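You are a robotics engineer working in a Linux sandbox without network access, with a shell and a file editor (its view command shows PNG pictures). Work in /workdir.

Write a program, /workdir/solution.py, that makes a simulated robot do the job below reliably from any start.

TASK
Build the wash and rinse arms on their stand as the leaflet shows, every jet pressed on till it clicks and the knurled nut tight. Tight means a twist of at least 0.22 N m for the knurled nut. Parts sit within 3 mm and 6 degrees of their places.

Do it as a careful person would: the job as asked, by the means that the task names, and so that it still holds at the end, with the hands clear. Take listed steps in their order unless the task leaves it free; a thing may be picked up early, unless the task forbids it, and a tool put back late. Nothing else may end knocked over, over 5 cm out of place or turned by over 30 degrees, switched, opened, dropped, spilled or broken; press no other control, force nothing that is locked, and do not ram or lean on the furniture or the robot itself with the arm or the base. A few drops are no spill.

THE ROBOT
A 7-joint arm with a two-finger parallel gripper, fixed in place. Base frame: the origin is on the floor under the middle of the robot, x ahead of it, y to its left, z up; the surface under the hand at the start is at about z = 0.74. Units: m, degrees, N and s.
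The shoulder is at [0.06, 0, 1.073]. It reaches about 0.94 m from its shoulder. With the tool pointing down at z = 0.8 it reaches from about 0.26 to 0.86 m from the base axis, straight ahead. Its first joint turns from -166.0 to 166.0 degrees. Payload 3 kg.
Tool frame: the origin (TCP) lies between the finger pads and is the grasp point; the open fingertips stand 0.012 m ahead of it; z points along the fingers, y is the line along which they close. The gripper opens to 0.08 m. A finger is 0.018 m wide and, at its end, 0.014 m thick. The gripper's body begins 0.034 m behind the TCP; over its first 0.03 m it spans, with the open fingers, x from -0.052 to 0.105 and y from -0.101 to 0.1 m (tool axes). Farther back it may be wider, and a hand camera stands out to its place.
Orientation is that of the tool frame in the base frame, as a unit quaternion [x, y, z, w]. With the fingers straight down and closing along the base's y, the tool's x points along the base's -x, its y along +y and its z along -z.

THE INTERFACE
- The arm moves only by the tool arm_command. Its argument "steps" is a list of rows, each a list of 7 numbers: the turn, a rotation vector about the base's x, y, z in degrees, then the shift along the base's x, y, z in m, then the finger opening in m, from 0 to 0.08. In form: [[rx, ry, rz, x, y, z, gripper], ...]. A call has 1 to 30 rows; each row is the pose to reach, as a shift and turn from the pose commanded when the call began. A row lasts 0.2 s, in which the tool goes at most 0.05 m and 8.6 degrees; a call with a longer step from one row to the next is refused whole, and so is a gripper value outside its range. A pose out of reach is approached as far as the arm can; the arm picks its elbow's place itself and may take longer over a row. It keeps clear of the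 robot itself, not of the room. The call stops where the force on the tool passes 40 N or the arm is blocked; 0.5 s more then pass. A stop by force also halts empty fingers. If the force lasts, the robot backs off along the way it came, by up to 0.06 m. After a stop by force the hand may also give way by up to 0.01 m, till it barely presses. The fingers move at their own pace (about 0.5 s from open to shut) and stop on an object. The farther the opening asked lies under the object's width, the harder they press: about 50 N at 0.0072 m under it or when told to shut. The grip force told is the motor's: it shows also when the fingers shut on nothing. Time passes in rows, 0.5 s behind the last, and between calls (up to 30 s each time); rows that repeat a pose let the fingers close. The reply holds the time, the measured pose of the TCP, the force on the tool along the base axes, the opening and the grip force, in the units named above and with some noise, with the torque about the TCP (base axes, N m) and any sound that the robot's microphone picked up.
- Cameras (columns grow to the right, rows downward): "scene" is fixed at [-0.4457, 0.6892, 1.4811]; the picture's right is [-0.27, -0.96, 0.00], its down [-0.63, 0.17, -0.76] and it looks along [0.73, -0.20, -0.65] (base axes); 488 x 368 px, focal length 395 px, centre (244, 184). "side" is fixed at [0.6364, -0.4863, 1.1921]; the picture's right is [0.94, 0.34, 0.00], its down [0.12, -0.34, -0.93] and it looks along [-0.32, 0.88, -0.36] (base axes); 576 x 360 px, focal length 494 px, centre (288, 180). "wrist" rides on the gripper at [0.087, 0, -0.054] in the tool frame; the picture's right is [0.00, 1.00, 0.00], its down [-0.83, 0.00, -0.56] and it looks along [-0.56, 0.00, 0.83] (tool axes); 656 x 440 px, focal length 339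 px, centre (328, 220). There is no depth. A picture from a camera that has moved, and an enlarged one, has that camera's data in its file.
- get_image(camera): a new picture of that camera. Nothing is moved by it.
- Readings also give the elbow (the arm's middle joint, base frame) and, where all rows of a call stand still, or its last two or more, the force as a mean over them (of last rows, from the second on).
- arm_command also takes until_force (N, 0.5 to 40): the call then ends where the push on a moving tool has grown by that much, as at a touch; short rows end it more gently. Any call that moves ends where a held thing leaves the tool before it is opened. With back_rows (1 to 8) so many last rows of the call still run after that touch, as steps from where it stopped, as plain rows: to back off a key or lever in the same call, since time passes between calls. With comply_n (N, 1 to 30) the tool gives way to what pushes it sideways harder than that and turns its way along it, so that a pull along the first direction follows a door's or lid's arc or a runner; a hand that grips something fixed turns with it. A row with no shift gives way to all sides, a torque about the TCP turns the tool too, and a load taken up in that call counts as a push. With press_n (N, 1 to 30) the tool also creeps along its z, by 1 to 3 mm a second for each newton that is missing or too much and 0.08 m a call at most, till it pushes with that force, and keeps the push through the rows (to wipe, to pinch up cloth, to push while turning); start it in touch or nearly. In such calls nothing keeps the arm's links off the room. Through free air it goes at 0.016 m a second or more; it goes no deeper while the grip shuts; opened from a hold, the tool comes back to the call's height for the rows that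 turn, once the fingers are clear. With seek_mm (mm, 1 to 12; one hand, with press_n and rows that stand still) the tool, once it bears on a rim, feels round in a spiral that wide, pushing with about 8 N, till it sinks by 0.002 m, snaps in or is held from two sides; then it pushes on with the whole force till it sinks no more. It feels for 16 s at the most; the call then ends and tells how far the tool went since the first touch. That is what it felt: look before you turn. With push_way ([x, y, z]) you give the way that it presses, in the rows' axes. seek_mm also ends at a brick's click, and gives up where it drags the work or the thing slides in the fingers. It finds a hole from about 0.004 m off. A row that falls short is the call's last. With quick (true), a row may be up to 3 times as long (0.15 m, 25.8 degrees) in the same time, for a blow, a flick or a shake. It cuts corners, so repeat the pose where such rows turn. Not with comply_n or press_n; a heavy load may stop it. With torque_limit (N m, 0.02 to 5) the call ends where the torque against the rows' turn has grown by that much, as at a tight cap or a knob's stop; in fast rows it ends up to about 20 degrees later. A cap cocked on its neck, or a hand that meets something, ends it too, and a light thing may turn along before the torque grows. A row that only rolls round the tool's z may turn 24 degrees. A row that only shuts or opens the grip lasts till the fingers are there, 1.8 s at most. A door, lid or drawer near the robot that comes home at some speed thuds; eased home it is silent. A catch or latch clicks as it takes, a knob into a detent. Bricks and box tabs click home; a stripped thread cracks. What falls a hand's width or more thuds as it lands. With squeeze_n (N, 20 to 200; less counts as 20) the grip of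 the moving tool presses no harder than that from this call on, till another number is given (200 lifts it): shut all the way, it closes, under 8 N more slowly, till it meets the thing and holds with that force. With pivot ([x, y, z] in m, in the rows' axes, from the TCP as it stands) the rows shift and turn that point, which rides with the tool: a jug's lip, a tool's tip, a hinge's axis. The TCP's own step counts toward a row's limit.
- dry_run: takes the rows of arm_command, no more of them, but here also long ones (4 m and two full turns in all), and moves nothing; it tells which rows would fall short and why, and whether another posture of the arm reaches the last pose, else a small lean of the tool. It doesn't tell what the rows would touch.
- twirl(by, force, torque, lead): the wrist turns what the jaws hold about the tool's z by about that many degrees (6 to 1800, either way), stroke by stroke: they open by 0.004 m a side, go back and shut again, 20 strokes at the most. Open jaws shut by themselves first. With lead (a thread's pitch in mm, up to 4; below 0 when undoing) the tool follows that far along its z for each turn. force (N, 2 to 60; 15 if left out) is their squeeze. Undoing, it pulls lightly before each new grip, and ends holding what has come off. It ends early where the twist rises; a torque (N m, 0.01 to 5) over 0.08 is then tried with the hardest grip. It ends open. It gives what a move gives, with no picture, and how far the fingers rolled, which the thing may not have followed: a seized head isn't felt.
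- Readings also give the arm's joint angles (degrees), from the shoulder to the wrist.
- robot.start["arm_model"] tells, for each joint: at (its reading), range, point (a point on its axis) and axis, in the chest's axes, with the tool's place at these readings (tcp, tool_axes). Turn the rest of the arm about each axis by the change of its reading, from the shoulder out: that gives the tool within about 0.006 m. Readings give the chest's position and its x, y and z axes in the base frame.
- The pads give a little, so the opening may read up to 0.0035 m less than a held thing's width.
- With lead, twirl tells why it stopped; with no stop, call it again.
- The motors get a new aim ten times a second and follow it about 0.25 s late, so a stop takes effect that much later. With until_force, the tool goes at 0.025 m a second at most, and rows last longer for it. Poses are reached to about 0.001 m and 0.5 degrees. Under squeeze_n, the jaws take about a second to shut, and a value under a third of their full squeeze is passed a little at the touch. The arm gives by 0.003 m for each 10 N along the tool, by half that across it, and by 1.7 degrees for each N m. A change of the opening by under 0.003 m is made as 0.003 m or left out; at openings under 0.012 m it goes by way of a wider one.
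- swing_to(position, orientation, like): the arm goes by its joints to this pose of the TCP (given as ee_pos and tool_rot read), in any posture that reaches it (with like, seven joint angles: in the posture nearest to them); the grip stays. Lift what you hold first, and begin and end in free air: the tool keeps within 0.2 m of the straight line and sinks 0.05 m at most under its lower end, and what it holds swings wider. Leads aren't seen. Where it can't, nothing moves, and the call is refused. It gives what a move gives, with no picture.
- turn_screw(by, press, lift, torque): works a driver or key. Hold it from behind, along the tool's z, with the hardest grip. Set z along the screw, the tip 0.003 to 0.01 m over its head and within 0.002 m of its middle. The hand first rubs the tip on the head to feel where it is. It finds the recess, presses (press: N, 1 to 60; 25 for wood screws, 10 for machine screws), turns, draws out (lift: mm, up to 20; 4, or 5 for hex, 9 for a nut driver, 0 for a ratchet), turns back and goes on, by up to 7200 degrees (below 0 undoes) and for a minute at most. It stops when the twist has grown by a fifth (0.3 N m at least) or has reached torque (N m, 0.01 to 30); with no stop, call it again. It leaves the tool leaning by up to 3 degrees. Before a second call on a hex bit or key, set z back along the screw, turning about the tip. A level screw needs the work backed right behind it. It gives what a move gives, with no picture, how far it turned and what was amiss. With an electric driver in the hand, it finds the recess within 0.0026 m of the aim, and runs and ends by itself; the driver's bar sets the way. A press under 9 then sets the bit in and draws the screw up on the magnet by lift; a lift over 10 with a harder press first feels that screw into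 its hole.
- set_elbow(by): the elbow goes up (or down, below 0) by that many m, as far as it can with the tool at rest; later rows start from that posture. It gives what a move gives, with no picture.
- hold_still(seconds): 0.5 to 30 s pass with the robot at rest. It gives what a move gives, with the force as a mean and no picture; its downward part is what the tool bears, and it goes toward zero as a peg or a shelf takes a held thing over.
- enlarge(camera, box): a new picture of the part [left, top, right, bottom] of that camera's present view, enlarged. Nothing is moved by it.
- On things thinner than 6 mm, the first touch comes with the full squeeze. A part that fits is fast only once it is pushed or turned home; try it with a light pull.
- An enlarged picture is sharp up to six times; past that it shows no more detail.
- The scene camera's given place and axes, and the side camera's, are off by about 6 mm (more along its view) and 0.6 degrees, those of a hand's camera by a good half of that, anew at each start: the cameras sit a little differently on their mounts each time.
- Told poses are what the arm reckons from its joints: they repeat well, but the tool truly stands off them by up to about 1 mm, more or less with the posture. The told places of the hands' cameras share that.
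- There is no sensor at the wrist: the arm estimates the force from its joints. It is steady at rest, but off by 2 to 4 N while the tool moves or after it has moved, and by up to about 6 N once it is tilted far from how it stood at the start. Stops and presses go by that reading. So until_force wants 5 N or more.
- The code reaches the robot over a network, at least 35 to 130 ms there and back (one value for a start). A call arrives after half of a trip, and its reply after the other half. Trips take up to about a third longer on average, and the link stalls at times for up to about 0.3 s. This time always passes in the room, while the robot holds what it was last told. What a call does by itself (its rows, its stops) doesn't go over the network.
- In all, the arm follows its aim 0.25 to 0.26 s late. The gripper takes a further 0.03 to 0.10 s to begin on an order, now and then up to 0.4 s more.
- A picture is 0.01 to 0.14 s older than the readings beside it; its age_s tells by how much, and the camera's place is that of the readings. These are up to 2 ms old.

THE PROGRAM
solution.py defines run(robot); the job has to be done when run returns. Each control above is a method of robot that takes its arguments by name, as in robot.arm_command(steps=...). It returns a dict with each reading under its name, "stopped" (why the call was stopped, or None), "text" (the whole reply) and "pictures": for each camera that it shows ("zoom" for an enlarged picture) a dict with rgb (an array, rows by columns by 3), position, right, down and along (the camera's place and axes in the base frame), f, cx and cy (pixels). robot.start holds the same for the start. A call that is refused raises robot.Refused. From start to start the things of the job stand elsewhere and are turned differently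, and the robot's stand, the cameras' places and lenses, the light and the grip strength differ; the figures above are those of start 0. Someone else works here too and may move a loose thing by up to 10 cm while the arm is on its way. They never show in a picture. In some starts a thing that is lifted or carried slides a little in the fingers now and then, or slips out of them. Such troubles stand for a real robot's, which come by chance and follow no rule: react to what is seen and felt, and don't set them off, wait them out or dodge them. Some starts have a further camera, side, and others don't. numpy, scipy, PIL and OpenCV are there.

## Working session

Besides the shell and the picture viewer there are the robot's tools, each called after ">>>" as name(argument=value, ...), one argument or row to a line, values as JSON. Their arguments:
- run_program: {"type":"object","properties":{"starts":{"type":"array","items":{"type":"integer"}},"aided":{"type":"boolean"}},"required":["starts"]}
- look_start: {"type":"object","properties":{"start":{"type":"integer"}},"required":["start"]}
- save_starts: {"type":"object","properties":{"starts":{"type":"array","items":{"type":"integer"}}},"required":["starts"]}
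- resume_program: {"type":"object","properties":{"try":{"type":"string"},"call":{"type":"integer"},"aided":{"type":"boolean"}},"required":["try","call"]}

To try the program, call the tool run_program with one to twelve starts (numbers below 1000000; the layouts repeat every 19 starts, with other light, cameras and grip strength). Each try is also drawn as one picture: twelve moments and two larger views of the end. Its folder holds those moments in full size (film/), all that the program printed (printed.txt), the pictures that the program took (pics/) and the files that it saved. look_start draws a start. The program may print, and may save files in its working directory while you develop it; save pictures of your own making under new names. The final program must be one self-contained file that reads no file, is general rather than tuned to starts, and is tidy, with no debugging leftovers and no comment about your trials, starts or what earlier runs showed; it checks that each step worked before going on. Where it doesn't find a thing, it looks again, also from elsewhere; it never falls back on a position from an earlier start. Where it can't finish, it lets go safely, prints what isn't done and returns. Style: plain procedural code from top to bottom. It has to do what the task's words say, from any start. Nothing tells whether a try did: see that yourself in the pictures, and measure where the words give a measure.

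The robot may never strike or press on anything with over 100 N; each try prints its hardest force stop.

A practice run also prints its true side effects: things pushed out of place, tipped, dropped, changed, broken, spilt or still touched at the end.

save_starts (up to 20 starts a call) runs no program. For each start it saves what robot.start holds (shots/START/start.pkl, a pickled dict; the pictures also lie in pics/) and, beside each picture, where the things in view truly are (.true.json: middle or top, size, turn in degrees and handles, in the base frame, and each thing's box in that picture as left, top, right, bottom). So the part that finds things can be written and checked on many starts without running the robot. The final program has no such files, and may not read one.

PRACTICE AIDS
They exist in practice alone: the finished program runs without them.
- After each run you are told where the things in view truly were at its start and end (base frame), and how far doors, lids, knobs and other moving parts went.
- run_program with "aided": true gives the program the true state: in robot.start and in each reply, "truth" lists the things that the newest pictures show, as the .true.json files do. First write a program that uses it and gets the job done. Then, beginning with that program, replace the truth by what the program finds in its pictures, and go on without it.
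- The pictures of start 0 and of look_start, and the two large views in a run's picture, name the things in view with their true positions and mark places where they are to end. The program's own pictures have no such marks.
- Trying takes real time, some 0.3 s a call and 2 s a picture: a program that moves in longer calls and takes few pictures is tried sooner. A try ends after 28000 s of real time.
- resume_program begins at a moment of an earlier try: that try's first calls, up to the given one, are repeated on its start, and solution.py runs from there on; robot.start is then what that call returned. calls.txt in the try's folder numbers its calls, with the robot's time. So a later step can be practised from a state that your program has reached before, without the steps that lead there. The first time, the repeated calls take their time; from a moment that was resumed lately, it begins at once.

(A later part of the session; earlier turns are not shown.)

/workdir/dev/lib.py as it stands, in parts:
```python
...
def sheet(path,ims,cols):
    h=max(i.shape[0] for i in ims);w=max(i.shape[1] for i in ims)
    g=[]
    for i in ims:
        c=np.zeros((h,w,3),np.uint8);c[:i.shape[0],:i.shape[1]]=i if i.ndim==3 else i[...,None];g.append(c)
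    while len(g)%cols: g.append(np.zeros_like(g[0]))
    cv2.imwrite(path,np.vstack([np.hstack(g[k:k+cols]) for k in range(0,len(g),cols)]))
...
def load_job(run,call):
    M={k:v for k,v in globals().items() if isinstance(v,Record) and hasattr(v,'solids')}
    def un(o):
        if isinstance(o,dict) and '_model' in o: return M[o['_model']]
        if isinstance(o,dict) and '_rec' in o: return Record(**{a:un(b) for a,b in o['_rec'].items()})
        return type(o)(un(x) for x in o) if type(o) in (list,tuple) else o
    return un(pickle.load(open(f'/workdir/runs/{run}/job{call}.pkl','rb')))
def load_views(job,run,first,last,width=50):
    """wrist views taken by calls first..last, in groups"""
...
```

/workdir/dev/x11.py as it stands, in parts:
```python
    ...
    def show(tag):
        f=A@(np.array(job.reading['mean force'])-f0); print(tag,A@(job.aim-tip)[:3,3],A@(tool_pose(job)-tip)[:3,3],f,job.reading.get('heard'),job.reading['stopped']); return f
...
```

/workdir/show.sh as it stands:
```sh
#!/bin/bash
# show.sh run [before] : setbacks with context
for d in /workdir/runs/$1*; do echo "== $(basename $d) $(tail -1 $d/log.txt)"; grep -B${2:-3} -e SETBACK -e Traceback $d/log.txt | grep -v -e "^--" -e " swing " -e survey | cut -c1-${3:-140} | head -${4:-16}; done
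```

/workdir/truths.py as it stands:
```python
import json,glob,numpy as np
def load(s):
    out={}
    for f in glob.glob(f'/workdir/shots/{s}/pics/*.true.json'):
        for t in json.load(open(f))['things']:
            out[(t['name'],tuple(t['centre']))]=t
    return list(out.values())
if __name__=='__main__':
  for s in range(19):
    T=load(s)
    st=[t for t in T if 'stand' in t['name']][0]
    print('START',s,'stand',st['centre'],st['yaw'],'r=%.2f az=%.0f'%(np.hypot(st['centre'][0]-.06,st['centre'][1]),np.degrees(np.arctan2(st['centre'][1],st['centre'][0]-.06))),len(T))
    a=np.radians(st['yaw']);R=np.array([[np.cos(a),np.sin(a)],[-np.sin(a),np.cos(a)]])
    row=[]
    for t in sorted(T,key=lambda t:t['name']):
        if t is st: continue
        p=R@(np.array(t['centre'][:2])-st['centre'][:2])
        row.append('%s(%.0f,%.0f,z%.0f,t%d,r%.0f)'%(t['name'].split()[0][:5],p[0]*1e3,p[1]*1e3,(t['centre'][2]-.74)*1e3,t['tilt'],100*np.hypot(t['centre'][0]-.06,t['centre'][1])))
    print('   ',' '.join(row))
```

```bash
cd /workdir && ./show.sh 027_start17 3 150 40; ./show.sh 027_start18 2 150 24; ./show.sh 027_start1/ 3; ./show.sh 027_start3 3;  ./show.sh 027_start14 4
```

```text
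== 027_start17 928  1390 END cpu 147
164   227 STEP 3 black jet [47.   0.  17.5]
170   238  match black jet 2 False 0.87+0.40 [-187.3  -55.7    8.8] lean 95 
170   238  grasp cost 133 [  5.9 -29.6  -0. ] [ 4.7 -0.   9.5] open 34 False cpu 0.3
174   245 SETBACK the black jet has been moved
279   404 STEP 4 black jet [80.   0.  17.5]
285   412  match black jet 2 False 0.89+0.43 [-186.7  -55.9    8.4] lean 94 
285   412  grasp cost 132 [  6.4 -29.4  -0. ] [4.6 0.  9.4] open 34 False cpu 0.3
289   418 SETBACK the black jet has been moved
351   509 STEP 5 black jet [113.    0.   17.5]
357   517  match black jet 2 False 0.88+0.55 [-186.7  -55.9    9.1] lean 94 
357   517  grasp cost 132 [  6.1 -29.5  -0. ] [4.5 0.  9.3] open 34 False cpu 0.2
361   524 SETBACK the black jet has been moved
430   626  match black jet 2 False 0.87+0.38 [-187.   -56.2    9.1] lean 94 
430   626  grasp cost 133 [  6.4 -29.5  -0. ] [ 1.3 -0.   8.7] open 34 False cpu 0.3
437   637 SETBACK the black jet has been moved
500   733 STEP 7 black jet [-80.    0.   17.5]
506   740  match black jet 2 False 0.90+0.40 [-186.9  -55.5    8.9] lean 94 
506   740  grasp cost 133 [  6.4 -29.5  -0. ] [4.7 0.  9.6] open 34 False cpu 0.2
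510   747 SETBACK the black jet has been moved
576   844 STEP 8 black jet [-113.     0.    17.5]
582   851  match black jet 2 False 0.88+0.25 [-187.4  -54.5    8.7] lean 94 
582   851  grasp cost 133 [  6.  -29.4  -0. ] [ 4.7 -0.   9.6] open 34 False cpu 0.3
586   858 SETBACK the black jet has been moved
613   897 STEP 8 black jet [-113.     0.    17.5]
619   910  match black jet 2 False 0.88+0.38 [-187.1  -56.1    9. ] lean 95 
619   910  grasp cost 373 [  6.  -29.6  -0. ] [ 4.6 -0.   9.4] open 34 False cpu 0.3
623   917 SETBACK the black jet has been moved
654   957 STEP 8 black jet [-113.     0.    17.5]
660   971  match black jet 2 False 0.88+0.27 [-186.9  -55.8    8.7] lean 94 
660   971  grasp cost 374 [  6.4 -29.4  -0. ] [ 4.7 -0.   9.6] open 34 False cpu 0.4
664   977 SETBACK the black jet has been moved
690  1016 STEP 8 black jet [-113.     0.    17.5]
696  1029  match black jet 2 False 0.88+0.26 [-186.7  -55.7    8.7] lean 94 
696  1029  grasp cost 375 [  6.  -29.5  -0. ] [ 4.7 -0.   9.6] open 34 False cpu 0.3
700  1036 SETBACK the black jet has been moved
726  1074 STEP 8 black jet [-113.     0.    17.5]
732  1087  match black jet 2 False 0.89+0.52 [-187.2  -56.     8.8] lean 95 
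732  1087  grasp cost 377 [  6.2 -29.5  -0. ] [ 4.6 -0.   9.5] open 34 False cpu 0.4
736  1093 SETBACK the black jet has been moved
767  1133 STEP 8 black jet [-113.     0.    17.5]
== 027_start18 1302  2036 END cpu 174
135   190  match black jet 2 False 0.82+0.47 [-173.5   39.5    8.6] lean 91 
135   190  grasp cost 150 [-101.3  -20.7    0. ] [ 9.7  0.  10.4] open 34 False cpu 0.8
139   196 SETBACK the black jet has been moved
199   285  match black jet 2 False 0.80+0.41 [-173.9   39.5    8.6] lean 91 
199   285  grasp cost 149 [-101.5  -20.7    0. ] [ 9.6  0.  10.2] open 34 False cpu 0.7
203   291 SETBACK the black jet has been moved
273   395  match black jet 2 False 0.82+0.48 [-173.5   39.7    8.5] lean 91 
273   395  grasp cost 150 [-101.4  -20.7    0. ] [ 9.7  0.  10.3] open 34 False cpu 0.7
277   400 SETBACK the black jet has been moved
342   498  match black jet 2 False 0.81+0.42 [-173.8   39.7    8.6] lean 91 
342   498  grasp cost 149 [-101.3  -20.7    0. ] [ 9.6  0.  10.1] open 34 False cpu 0.7
346   504 SETBACK the black jet has been moved
415   605  match black jet 2 False 0.80+0.42 [-173.6   39.7    8.8] lean 91 
415   605  grasp cost 148 [-101.4  -20.6    0. ] [9.5 0.  9.9] open 34 False cpu 0.6
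419   611 SETBACK the black jet has been moved
528   771  match black jet 2 False 0.83+0.48 [-173.2   40.6    9.2] lean 91 
528   771  grasp cost 151 [-101.4  -20.8   -0. ] [ 9.8  0.  10.6] open 34 False cpu 0.6
532   777 SETBACK the black jet has been moved
556   816  match black jet 2 False 0.69+0.30 [-173.5   39.7    8.7] lean 91 
556   816  grasp cost 446 [-95.1 -20.3  16. ] [10.2  0.  11.6] open 24 False cpu 0.7
560   822 SETBACK the black jet has been moved
595   875  match black jet 2 False 0.79+0.42 [-173.8   39.5    8.6] lean 91 
595   875  grasp cost 403 [-101.7  -20.6    0. ] [ 9.6  0.  10.1] open 34 False cpu 0.8
599   881 SETBACK the black jet has been moved
== calls.txt 
== d001_grip.jpg 
== d002_seat.jpg 
== d003_seated.jpg 
== d004_grip.jpg 
== d005_seat.jpg 
== d006_seated.jpg 
== d007_grip.jpg 
== d008_seat.jpg 
== d009_seated.jpg 
== d010_grip.jpg 
== d011_grip.jpg 
== d012_grip.jpg 
== d013_seat.jpg 
== d014_seated.jpg 
== d015_grip.jpg 
== d016_seat.jpg 
== d017_seated.jpg 
== d018_grip.jpg 
== d019_seat.jpg 
== d020_seated.jpg 
== d021_grip.jpg 
== d022_seat.jpg 
== d023_seated.jpg 
== d024_grip.jpg 
== d025_grip.jpg 
== d026_grip.jpg 
== d027_seat.jpg 
== d028_seated.jpg 
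== d029_grip.jpg 
== d030_seat.jpg 
== d031_seated.jpg 
== d032_grip.jpg 
== d033_seat.jpg 
== d034_seated.jpg 
== d035_grip.jpg 
== d036_seat.jpg 
== d037_seated.jpg 
== d038_grip.jpg 
== d039_seat.jpg 
== d040_seated.jpg 
== d041_grip.jpg 
== d042_grip.jpg 
== d043_seat.jpg 
== d044_seated.jpg 
== d045_grip.jpg 
== d046_grip.jpg 
== d047_seat.jpg 
== d048_seated.jpg 
== d049_grip.jpg 
== d050_grip.jpg 
== d051_seat.jpg 
== d052_seated.jpg 
== d053_grip.jpg 
== d054_grip.jpg 
== d055_seat.jpg 
== d056_seated.jpg 
== d057_grip.jpg 
== d058_seat.jpg 
== d059_seated.jpg 
== d060_grip.jpg 
== d061_seat.jpg 
== d062_seated.jpg 
== d063_seated.jpg 
== d064_seated.jpg 
== d065_seated.jpg 
== d066_seated.jpg 
== film 
== film.png 
== job128.pkl 
== job165.pkl 
== job245.pkl 
== job283.pkl 
== job320.pkl 
== job361.pkl 
== job437.pkl 
== job468.pkl 
== job506.pkl 
== job536.pkl 
== job566.pkl 
== job596.pkl 
== job654.pkl 
== job68.pkl 
== job712.pkl 
== job767.pkl 
== job824.pkl 
== job846.pkl 
== job876.pkl 
== job98.pkl 
== log.txt 
== pics 
== printed.txt 
== solution.py 
== 027_start3 864  1295 END cpu 80
733   976  press 3/2 9/1 9/0 17/1 22/1 27/3
736   979  seated 0.88 [-0.  -0.7 -1.1  0.9 -0.1 -0. ] d052
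736   979 STEP 17 washer [ 0.   0.  88.5]
739   982 SETBACK the washer can't be looked at
== 027_start14 935  1458 END cpu 90
331   468 STEP 8 black jet [-113.     0.    17.5]
337   476  match black jet 2 False 0.85+0.44 [-285.3 -225.6    9.1] lean 132 
337   476  grasp cost 228 [-69.4   3.   -0. ] [-0.3 -0.   9.5] open 34 False cpu 0.2
343   482    < arm_command  row 6: touch z21.3 [0.3, -0.6, -0.2] 
343   484 SETBACK the fingers met something beside the black jet
483   688  seated 0.88 [-0.3  0.2 -0.5 -1.4  0.5 -0. ] d029
483   688 STEP 10 red jet [-148.     0.    17.5]
489   696  match red jet 2 False 0.79+0.24 [-303.8   84.2   17.9] lean 1 
489   696  grasp cost 3 [-46.7  -0.    1. ] [-0.   0.   4.5] open 34 True cpu 0.2
493   700 SETBACK the red jet has been movedtail: cannot open '/workdir/runs/027_start1/calls.txt/log.txt' for reading: Not a directory
grep: /workdir/runs/027_start1/calls.txt/log.txt: Not a directory
tail: cannot open '/workdir/runs/027_start1/d001_grip.jpg/log.txt' for reading: Not a directory
grep: /workdir/runs/027_start1/d001_grip.jpg/log.txt: Not a directory
tail: cannot open '/workdir/runs/027_start1/d002_seat.jpg/log.txt' for reading: Not a directory
grep: /workdir/runs/027_start1/d002_seat.jpg/log.txt: Not a directory
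tail: cannot open '/workdir/runs/027_start1/d003_seated.jpg/log.txt' for reading: Not a directory
grep: /workdir/runs/027_start1/d003_seated.jpg/log.txt: Not a directory
tail: cannot open '/workdir/runs/027_start1/d004_grip.jpg/log.txt' for reading: Not a directory
grep: /workdir/runs/027_start1/d004_grip.jpg/log.txt: Not a directory
tail: cannot open '/workdir/runs/027_start1/d005_seat.jpg/log.txt' for reading: Not a directory
grep: /workdir/runs/027_start1/d005_seat.jpg/log.txt: Not a directory
tail: cannot open '/workdir/runs/027_start1/d006_seated.jpg/log.txt' for reading: Not a directory
grep: /workdir/runs/027_start1/d006_seated.jpg/log.txt: Not a directory
tail: cannot open '/workdir/runs/027_start1/d007_grip.jpg/log.txt' for reading: Not a directory
grep: /workdir/runs/027_start1/d007_grip.jpg/log.txt: Not a directory
tail: cannot open '/workdir/runs/027_start1/d008_seat.jpg/log.txt' for reading: Not a directory
grep: /workdir/runs/027_start1/d008_seat.jpg/log.txt: Not a directory
tail: cannot open '/workdir/runs/027_start1/d009_seated.jpg/log.txt' for reading: Not a directory
grep: /workdir/runs/027_start1/d009_seated.jpg/log.txt: Not a directory
tail: cannot open '/workdir/runs/027_start1/d010_grip.jpg/log.txt' for reading: Not a directory
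grep: /workdir/runs/027_start1/d010_grip.jpg/log.txt: Not a directory
tail: cannot open '/workdir/runs/027_start1/d011_grip.jpg/log.txt' for reading: Not a directory
grep: /workdir/runs/027_start1/d011_grip.jpg/log.txt: Not a directory
tail: cannot open '/workdir/runs/027_start1/d012_grip.jpg/log.txt' for reading: Not a directory
grep: /workdir/runs/027_start1/d012_grip.jpg/log.txt: Not a directory
tail: cannot open '/workdir/runs/027_start1/d013_seat.jpg/log.txt' for reading: Not a directory
grep: /workdir/runs/027_start1/d013_seat.jpg/log.txt: Not a directory
tail: cannot open '/workdir/runs/027_start1/d014_seated.jpg/log.txt' for reading: Not a directory
grep: /workdir/runs/027_start1/d014_seated.jpg/log.txt: Not a directory
tail: cannot open '/workdir/runs/027_start1/d015_grip.jpg/log.txt' for reading: Not a directory
grep: /workdir/runs/027_start1/d015_grip.jpg/log.txt: Not a directory
tail: cannot open '/workdir/runs/027_start1/d016_seat.jpg/log.txt' for reading: Not a directory
grep: /workdir/runs/027_start1/d016_seat.jpg/log.txt: Not a directory
tail: cannot open '/workdir/runs/027_start1/d017_seated.jpg/log.txt' for reading: Not a directory
grep: /workdir/runs/027_start1/d017_seated.jpg/log.txt: Not a directory
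tail: cannot open '/workdir/runs/027_start1/d018_grip.jpg/log.txt' for reading: Not a directory
grep: /workdir/runs/027_start1/d018_grip.jpg/log.txt: Not a directory
tail: cannot open '/workdir/runs/027_start1/d019_seat.jpg/log.txt' for reading: Not a directory
grep: /workdir/runs/027_start1/d019_seat.jpg/log.txt: Not a directory
tail: cannot open '/workdir/runs/027_start1/d020_seated.jpg/log.txt' for reading: Not a directory
grep: /workdir/runs/027_start1/d020_seated.jpg/log.txt: Not a directory
tail: cannot open '/workdir/runs/027_start1/d021_grip.jpg/log.txt' for reading: Not a directory
grep: /workdir/runs/027_start1/d021_grip.jpg/log.txt: Not a directory
tail: cannot open '/workdir/runs/027_start1/d022_seat.jpg/log.txt' for reading: Not a directory
grep: /workdir/runs/027_start1/d022_seat.jpg/log.txt: Not a directory
tail: cannot open '/workdir/runs/027_start1/d023_seated.jpg/log.txt' for reading: Not a directory
grep: /workdir/runs/027_start1/d023_seated.jpg/log.txt: Not a directory
tail: cannot open '/workdir/runs/027_start1/d024_grip.jpg/log.txt' for reading: Not a directory
grep: /workdir/runs/027_start1/d024_grip.jpg/log.txt: Not a directory
tail: cannot open '/workdir/runs/027_start1/d025_grip.jpg/log.txt' for reading: Not a directory
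grep: /workdir/runs/027_start1/d025_grip.jpg/log.txt: Not a directory
tail: cannot open '/workdir/runs/027_start1/d026_grip.jpg/log.txt' for reading: Not a directory
grep: /workdir/runs/027_start1/d026_grip.jpg/log.txt: Not a directory
tail: cannot open '/workdir/runs/027_start1/d027_seat.jpg/log.txt' for reading: Not a directory
grep: /workdir/runs/027_start1/d027_seat.jpg/log.txt: Not a directory
tail: cannot open '/workdir/runs/027_start1/d028_seated.jpg/log.txt' for reading: Not a directory
grep: /workdir/runs/027_start1/d028_seated.jpg/log.txt: Not a directory
tail: cannot open '/workdir/runs/027_start1/d029_grip.jpg/log.txt' for reading: Not a directory
grep: /workdir/runs/027_start1/d029_grip.jpg/log.txt: Not a directory
tail: cannot open '/workdir/runs/027_start1/d030_seat.jpg/log.txt' for reading: Not a directory
grep: /workdir/runs/027_start1/d030_seat.jpg/log.txt: Not a directory
tail: cannot open '/workdir/runs/027_start1/d031_seated.jpg/log.txt' for reading: Not a directory
grep: /workdir/runs/027_start1/d031_seated.jpg/log.txt: Not a directory
tail: cannot open '/workdir/runs/027_start1/d032_grip.jpg/log.txt' for reading: Not a directory
grep: /workdir/runs/027_start1/d032_grip.jpg/log.txt: Not a directory
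tail: cannot open '/workdir/runs/027_start1/d033_seat.jpg/log.txt' for reading: Not a directory
grep: /workdir/runs/027_start1/d033_seat.jpg/log.txt: Not a directory
tail: cannot open '/workdir/runs/027_start1/d034_seated.jpg/log.txt' for reading: Not a directory
grep: /workdir/runs/027_start1/d034_seated.jpg/log.txt: Not a directory
tail: cannot open '/workdir/runs/027_start1/d035_grip.jpg/log.txt' for reading: Not a directory
grep: /workdir/runs/027_start1/d035_grip.jpg/log.txt: Not a directory
tail: cannot open '/workdir/runs/027_start1/d036_seat.jpg/log.txt' for reading: Not a directory
grep: /workdir/runs/027_start1/d036_seat.jpg/log.txt: Not a directory
tail: cannot open '/workdir/runs/027_start1/d037_seated.jpg/log.txt' for reading: Not a directory
grep: /workdir/runs/027_start1/d037_seated.jpg/log.txt: Not a directory
tail: cannot open '/workdir/runs/027_start1/d038_grip.jpg/log.txt' for reading: Not a directory
grep: /workdir/runs/027_start1/d038_grip.jpg/log.txt: Not a directory
tail: cannot open '/workdir/runs/027_start1/d039_seat.jpg/log.txt' for reading: Not a directory
grep: /workdir/runs/027_start1/d039_seat.jpg/log.txt: Not a directory
tail: cannot open '/workdir/runs/027_start1/d040_seated.jpg/log.txt' for reading: Not a directory
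grep: /workdir/runs/027_start1/d040_seated.jpg/log.txt: Not a directory
tail: cannot open '/workdir/runs/027_start1/d041_grip.jpg/log.txt' for reading: Not a directory
grep: /workdir/runs/027_start1/d041_grip.jpg/log.txt: Not a directory
tail: cannot open '/workdir/runs/027_start1/d042_grip.jpg/log.txt' for reading: Not a directory
grep: /workdir/runs/027_start1/d042_grip.jpg/log.txt: Not a directory
tail: cannot open '/workdir/runs/027_start1/d043_seat.jpg/log.txt' for reading: Not a directory
grep: /workdir/runs/027_start1/d043_seat.jpg/log.txt: Not a directory
tail: cannot open '/workdir/runs/027_start1/d044_seated.jpg/log.txt' for reading: Not a directory
grep: /workdir/runs/027_start1/d044_seated.jpg/log.txt: Not a directory
tail: cannot open '/workdir/runs/027_start1/d045_grip.jpg/log.txt' for reading: Not a directory
grep: /workdir/runs/027_start1/d045_grip.jpg/log.txt: Not a directory
tail: cannot open '/workdir/runs/027_start1/d046_grip.jpg/log.txt' for reading: Not a directory
grep: /workdir/runs/027_start1/d046_grip.jpg/log.txt: Not a directory
tail: cannot open '/workdir/runs/027_start1/d047_seat.jpg/log.txt' for reading: Not a directory
grep: /workdir/runs/027_start1/d047_seat.jpg/log.txt: Not a directory
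tail: cannot open '/workdir/runs/027_start1/d048_seated.jpg/log.txt' for reading: Not a directory
grep: /workdir/runs/027_start1/d048_seated.jpg/log.txt: Not a directory
tail: cannot open '/workdir/runs/027_start1/d049_grip.jpg/log.txt' for reading: Not a directory
grep: /workdir/runs/027_start1/d049_grip.jpg/log.txt: Not a directory
tail: cannot open '/workdir/runs/027_start1/d050_grip.jpg/log.txt' for reading: Not a directory
grep: /workdir/runs/027_start1/d050_grip.jpg/log.txt: Not a directory
tail: cannot open '/workdir/runs/027_start1/d051_seat.jpg/log.txt' for reading: Not a directory
grep: /workdir/runs/027_start1/d051_seat.jpg/log.txt: Not a directory
tail: cannot open '/workdir/runs/027_start1/d052_seated.jpg/log.txt' for reading: Not a directory
grep: /workdir/runs/027_start1/d052_seated.jpg/log.txt: Not a directory
tail: cannot open '/workdir/runs/027_start1/d053_grip.jpg/log.txt' for reading: Not a directory
grep: /workdir/runs/027_start1/d053_grip.jpg/log.txt: Not a directory
tail: cannot open '/workdir/runs/027_start1/d054_grip.jpg/log.txt' for reading: Not a directory
grep: /workdir/runs/027_start1/d054_grip.jpg/log.txt: Not a directory
tail: cannot open '/workdir/runs/027_start1/d055_seat.jpg/log.txt' for reading: Not a directory
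grep: /workdir/runs/027_start1/d055_seat.jpg/log.txt: Not a directory
tail: cannot open '/workdir/runs/027_start1/d056_seated.jpg/log.txt' for reading: Not a directory
grep: /workdir/runs/027_start1/d056_seated.jpg/log.txt: Not a directory
tail: cannot open '/workdir/runs/027_start1/d057_grip.jpg/log.txt' for reading: Not a directory
grep: /workdir/runs/027_start1/d057_grip.jpg/log.txt: Not a directory
tail: cannot open '/workdir/runs/027_start1/d058_seat.jpg/log.txt' for reading: Not a directory
grep: /workdir/runs/027_start1/d058_seat.jpg/log.txt: Not a directory
tail: cannot open '/workdir/runs/027_start1/d059_seated.jpg/log.txt' for reading: Not a directory
grep: /workdir/runs/027_start1/d059_seated.jpg/log.txt: Not a directory
tail: cannot open '/workdir/runs/027_start1/d060_grip.jpg/log.txt' for reading: Not a directory
grep: /workdir/runs/027_start1/d060_grip.jpg/log.txt: Not a directory
tail: cannot open '/workdir/runs/027_start1/d061_seat.jpg/log.txt' for reading: Not a directory
grep: /workdir/runs/027_start1/d061_seat.jpg/log.txt: Not a directory
tail: cannot open '/workdir/runs/027_start1/d062_seated.jpg/log.txt' for reading: Not a directory
grep: /workdir/runs/027_start1/d062_seated.jpg/log.txt: Not a directory
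tail: cannot open '/workdir/runs/027_start1/d063_seated.jpg/log.txt' for reading: Not a directory
grep: /workdir/runs/027_start1/d063_seated.jpg/log.txt: Not a directory
tail: cannot open '/workdir/runs/027_start1/d064_seated.jpg/log.txt' for reading: Not a directory
grep: /workdir/runs/027_start1/d064_seated.jpg/log.txt: Not a directory
tail: cannot open '/workdir/runs/027_start1/d065_seated.jpg/log.txt' for reading: Not a directory
grep: /workdir/runs/027_start1/d065_seated.jpg/log.txt: Not a directory
tail: cannot open '/workdir/runs/027_start1/d066_seated.jpg/log.txt' for reading: Not a directory
grep: /workdir/runs/027_start1/d066_seated.jpg/log.txt: Not a directory
tail: cannot open '/workdir/runs/027_start1/film/log.txt' for reading: No such file or directory
grep: /workdir/runs/027_start1/film/log.txt: No such file or directory
tail: cannot open '/workdir/runs/027_start1/film.png/log.txt' for reading: Not a directory
grep: /workdir/runs/027_start1/film.png/log.txt: Not a directory
tail: cannot open '/workdir/runs/027_start1/job128.pkl/log.txt' for reading: Not a directory
grep: /workdir/runs/027_start1/job128.pkl/log.txt: Not a directory
tail: cannot open '/workdir/runs/027_start1/job165.pkl/log.txt' for reading: Not a directory
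grep: /workdir/runs/027_start1/job165.pkl/log.txt: Not a directory
tail: cannot open '/workdir/runs/027_start1/job245.pkl/log.txt' for reading: Not a directory
grep: /workdir/runs/027_start1/job245.pkl/log.txt: Not a directory
tail: cannot open '/workdir/runs/027_start1/job283.pkl/log.txt' for reading: Not a directory
grep: /workdir/runs/027_start1/job283.pkl/log.txt: Not a directory
tail: cannot open '/workdir/runs/027_start1/job320.pkl/log.txt' for reading: Not a directory
grep: /workdir/runs/027_start1/job320.pkl/log.txt: Not a directory
tail: cannot open '/workdir/runs/027_start1/job361.pkl/log.txt' for reading: Not a directory
grep: /workdir/runs/027_start1/job361.pkl/log.txt: Not a directory
tail: cannot open '/workdir/runs/027_start1/job437.pkl/log.txt' for reading: Not a directory
grep: /workdir/runs/027_start1/job437.pkl/log.txt: Not a directory
tail: cannot open '/workdir/runs/027_start1/job468.pkl/log.txt' for reading: Not a directory
grep: /workdir/runs/027_start1/job468.pkl/log.txt: Not a directory
tail: cannot open '/workdir/runs/027_start1/job506.pkl/log.txt' for reading: Not a directory
grep: /workdir/runs/027_start1/job506.pkl/log.txt: Not a directory
tail: cannot open '/workdir/runs/027_start1/job536.pkl/log.txt' for reading: Not a directory
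grep: /workdir/runs/027_start1/job536.pkl/log.txt: Not a directory
tail: cannot open '/workdir/runs/027_start1/job566.pkl/log.txt' for reading: Not a directory
grep: /workdir/runs/027_start1/job566.pkl/log.txt: Not a directory
tail: cannot open '/workdir/runs/027_start1/job596.pkl/log.txt' for reading: Not a directory
grep: /workdir/runs/027_start1/job596.pkl/log.txt: Not a directory
tail: cannot open '/workdir/runs/027_start1/job654.pkl/log.txt' for reading: Not a directory
grep: /workdir/runs/027_start1/job654.pkl/log.txt: Not a directory
tail: cannot open '/workdir/runs/027_start1/job68.pkl/log.txt' for reading: Not a directory
grep: /workdir/runs/027_start1/job68.pkl/log.txt: Not a directory
tail: cannot open '/workdir/runs/027_start1/job712.pkl/log.txt' for reading: Not a directory
grep: /workdir/runs/027_start1/job712.pkl/log.txt: Not a directory
tail: cannot open '/workdir/runs/027_start1/job767.pkl/log.txt' for reading: Not a directory
grep: /workdir/runs/027_start1/job767.pkl/log.txt: Not a directory
tail: cannot open '/workdir/runs/027_start1/job824.pkl/log.txt' for reading: Not a directory
grep: /workdir/runs/027_start1/job824.pkl/log.txt: Not a directory
tail: cannot open '/workdir/runs/027_start1/job846.pkl/log.txt' for reading: Not a directory
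grep: /workdir/runs/027_start1/job846.pkl/log.txt: Not a directory
tail: cannot open '/workdir/runs/027_start1/job876.pkl/log.txt' for reading: Not a directory
grep: /workdir/runs/027_start1/job876.pkl/log.txt: Not a directory
tail: cannot open '/workdir/runs/027_start1/job98.pkl/log.txt' for reading: Not a directory
grep: /workdir/runs/027_start1/job98.pkl/log.txt: Not a directory
tail: cannot open '/workdir/runs/027_start1/log.txt/log.txt' for reading: Not a directory
grep: /workdir/runs/027_start1/log.txt/log.txt: Not a directory
tail: cannot open '/workdir/runs/027_start1/pics/log.txt' for reading: No such file or directory
grep: /workdir/runs/027_start1/pics/log.txt: No such file or directory
tail: cannot open '/workdir/runs/027_start1/printed.txt/log.txt' for reading: Not a directory
grep: /workdir/runs/027_start1/printed.txt/log.txt: Not a directory
tail: cannot open '/workdir/runs/027_start1/solution.py/log.txt' for reading: Not a directory
grep: /workdir/runs/027_start1/solution.py/log.txt: Not a directory
```

```bash
cd /workdir && cat > show.sh <<'P'
#!/bin/bash
# show.sh run [before] [width] [lines] : setbacks with context
for d in /workdir/runs/$1 ; do [ -f $d/log.txt ] || continue; echo "== $(basename $d) $(tail -1 $d/log.txt)"; grep -B${2:-3} -e SETBACK -e Traceback $d/log.txt | grep -v -e "^--" -e " swing " -e survey | cut -c1-${3:-140} | head -${4:-16}; done
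P
cat > dev/p1.py <<'P'
from lib import *
ims=[]
for run,stepcall,a,b in (('027_start17',164,171,174),('027_start18',128,136,139)):
    import glob
    calls=sorted(int(f.split('job')[-1][:-4]) for f in glob.glob(f'/workdir/runs/{run}/job*.pkl'))
    job=load_job(run,max(c for c in calls if c<=a))
    G=load_views(job,run,a,b,34)
    for v in G[-1]: ims.append(v.rgb[:,:,::-1])
sheet('/workdir/tmp/p1.jpg',ims,2)
P
cd dev && python3 p1.py; sed -n '/^73[6-9] /p;/^74[0-9] /p' ../runs/027_start3/log.txt | cut -c1-150; grep -B1 -A3 "can't be looked" ../runs/027_start1/log.txt | cut -c1-150
```

```text
736   979  seated 0.88 [-0.  -0.7 -1.1  0.9 -0.1 -0. ] d052
736   979 STEP 17 washer [ 0.   0.  88.5]
739   982 SETBACK the washer can't be looked at
746   998   swing True [-96.  -1. 137. 116.   1.  63. -28.] to [ 80.  10.   4. 104.  -1.  66.  30.]
824  1148 STEP 17 washer [ 0.   0.  88.5]
827  1152 SETBACK the washer can't be looked at
846  1180 survey nut(254,-77|0.39) was(240,101|0.13)
846  1180 STEP 17 washer [ 0.   0.  88.5]
852  1190  match washer 2 False 0.76+0.76 [240.2  95.8  18.6] lean 1 
```

View /workdir/tmp/p1.jpg

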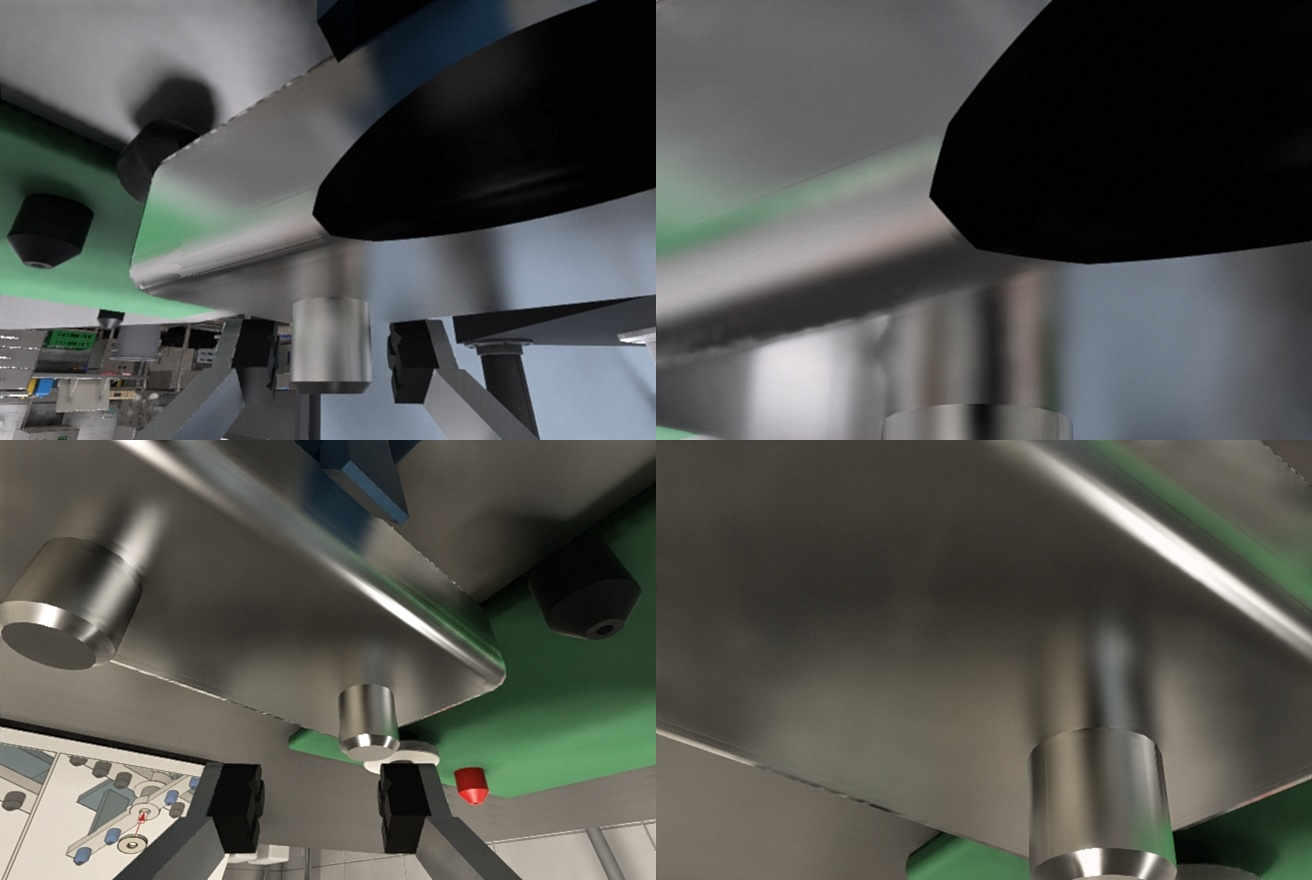

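```bash
cd /workdir && for s in 1 3; do grep -e survey runs/027_start$s/log.txt | grep -o -e "was([^)]*)" | tr '\n' ' '; echo; grep -e "match washer" runs/027_start$s/log.txt; done; grep -e " swing " runs/027_start*/log.txt | cut -d/ -f2 | cut -c1-11 | sort | uniq -c | tr '\n' ' '; echo; for d in runs/027_*; do grep -e " press " -e "STEP" $d/log.txt | awk '/STEP/{s=$0} / press /{split(s,a," "); printf "%s:%s ", a[4], $NF}'; echo; done; grep -e "^34[0-3] " -e "^33[89] " runs/027_start14/calls.txt; ./show.sh 027_start5 3; grep -A4 "left the fingers" runs/027_start5/log.txt | cut -c1-230
```

```text
was(-216,170|0.26) was(160,362|0.09) was(157,360|0.15) was(240,101|0.13) 
 74   106  match washer 2 False 0.77+0.77 [-214.2  165.5   18.6] lean 1 
852  1190  match washer 2 False 0.76+0.76 [240.2  95.8  18.6] lean 1 
was(-238,126|0.27) was(158,386|0.06) was(222,125|0.10) 
 73   101  match washer 2 False 0.78+0.78 [-236.2  121.9   18.9] lean 0 
767  1028  match washer 2 False 0.76+0.76 [223.8 120.8  19. ] lean 0 
      4 027_start1       2 027_start12       9 027_start14      18 027_start17      18 027_start18       7 027_start2       7 027_start29       7 027_start3       9 027_start5       8 027_start6       7 027_start7      10 027_start8 
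3:17/2 4:28/2 5:25/3 6:18/3 7:27/2 8:15/2 9:16/2 13:21/3 14:18/4 15:15/2 16:16/2 
3:23/2 4:23/1 5:24/4 6:16/2 7:18/3 8:24/2 9:24/3 10:19/3 13:24/2 14:22/4 15:12/1 16:21/4 
3:18/2 4:19/4 5:26/3 6:18/2 7:20/3 8:18/1 9:17/1 10:20/3 13:12/2 14:23/2 15:18/4 16:15/2 
3:22/4 4:14/0 5:21/3 6:20/3 7:17/1 
3:15/2 4:21/4 5:19/1 6:14/2 7:20/2 8:8/1 9:20/1 10:13/1 13:20/3 14:19/1 15:22/2 16:14/3 
3:21/2 4:25/2 5:18/0 6:15/1 7:28/3 8:16/2 9:13/1 10:19/1 13:16/1 14:20/1 15:20/2 16:14/1 
3:12/2 4:23/2 5:19/2 6:29/3 7:22/3 8:22/4 9:26/3 10:29/4 13:23/2 14:26/4 15:19/2 16:18/2 
3:25/4 4:19/3 5:20/2 6:22/4 7:19/2 8:22/2 9:11/4 10:19/3 13:22/3 14:22/4 15:18/4 16:27/3 
3:22/1 4:28/2 5:23/4 6:32/5 7:24/2 8:22/3 9:22/3 10:26/2 13:20/1 14:15/2 15:15/2 16:15/4 
3:21/3 4:25/5 5:16/5 6:19/3 7:23/2 8:22/4 9:16/2 10:18/3 13:26/3 14:18/1 15:23/3 16:11/5 
3:26/4 4:14/3 5:14/3 6:11/3 7:18/3 8:12/3 9:15/3 10:17/3 13:16/3 14:22/3 15:24/4 16:18/3 
3:19/2 4:22/1 5:27/1 6:24/2 7:24/2 8:15/1 9:26/0 10:22/2 13:16/2 14:16/0 15:20/2 16:18/0 
338 478.1 s arm_command
339 480.2 s arm_command
340 480.3 s get_image
341 480.4 s enlarge
342 481.5 s arm_command
343 483.6 s arm_command
== 027_start5 1083  1605 END cpu 107
123   169  match long arm 2 False 0.55+0.55 [-396.5  -50.1   16.6] lean 1 
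123   169  grasp cost 5 [27.4  0.1  0.9] [39.8  0.   7.5] open 47 True cpu 0.1
131   179    < arm_command  row 5: the held thing left the tool z54.1 [0.5, 2.7, 0.9] 
131   180 SETBACK the part left the fingers
421   583 STEP 7 black jet [-80.    0.   17.5]
427   590  match black jet 2 False 0.84+0.25 [-248.9 -143.8   17.5] lean 0 
427   590  grasp cost 3 [-36.    0.1   0.1] [-0.  -0.   4.5] open 34 True cpu 0.2
431   593 SETBACK the black jet has been moved
707   956  grip 0.94/0.94 [ 0.5 -0.   0.  -0.1  0.4  0.1] d042
707   956  set down [258.5 -57.8  24.7] [-89.4 -31.    0. ] lean 19 cpu 0.1
708   956    < arm_command  row 10: the held thing left the tool z116.7 [-1.2, 1.4, 1.1] 
708   959 SETBACK the part left the fingers
131   180 SETBACK the part left the fingers
151   208   swing True [-38. -12.  93. 116.  13.  64.  22.] to [ 24.  10.   2. 104.  -0.  66.  31.]
157   214 survey lon(-399,-51|0.69) sho(357,50|0.64) red(-304,114|0.75) red(-310,210|0.67) blu(318,-102|1.00) blu(382,-104|0.92) blu(182,-56|0.84) blu(180,-146|0.74) nut(350,-178|0.70) bla(-250,-144|0.88) bla(-282,-96|0.78) bla(-1
157   214 STEP 2 long arm [ 0.  0. 43.]
163   230  match long arm 2 False 0.59+0.59 [-399.   -51.7   16.3] lean 1 
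--
708   959 SETBACK the part left the fingers
717   972   swing True [-13.  -5. 100. 116.   5.  63.  49.] to [ 77.  10.   5. 104.  -1.  66.   1.]
729   988 survey blu(318,-103|1.02) blu(382,-105|0.82) blu(180,-149|0.78) blu(260,-51|0.24) nut(350,-179|0.52) was(-252,116|0.95)
729   988 STEP 13 blue jet [55.  0. 16.]
735   999  match blue jet 2 False 0.88+0.44 [258.6 -52.1  16. ] lean 90 
```

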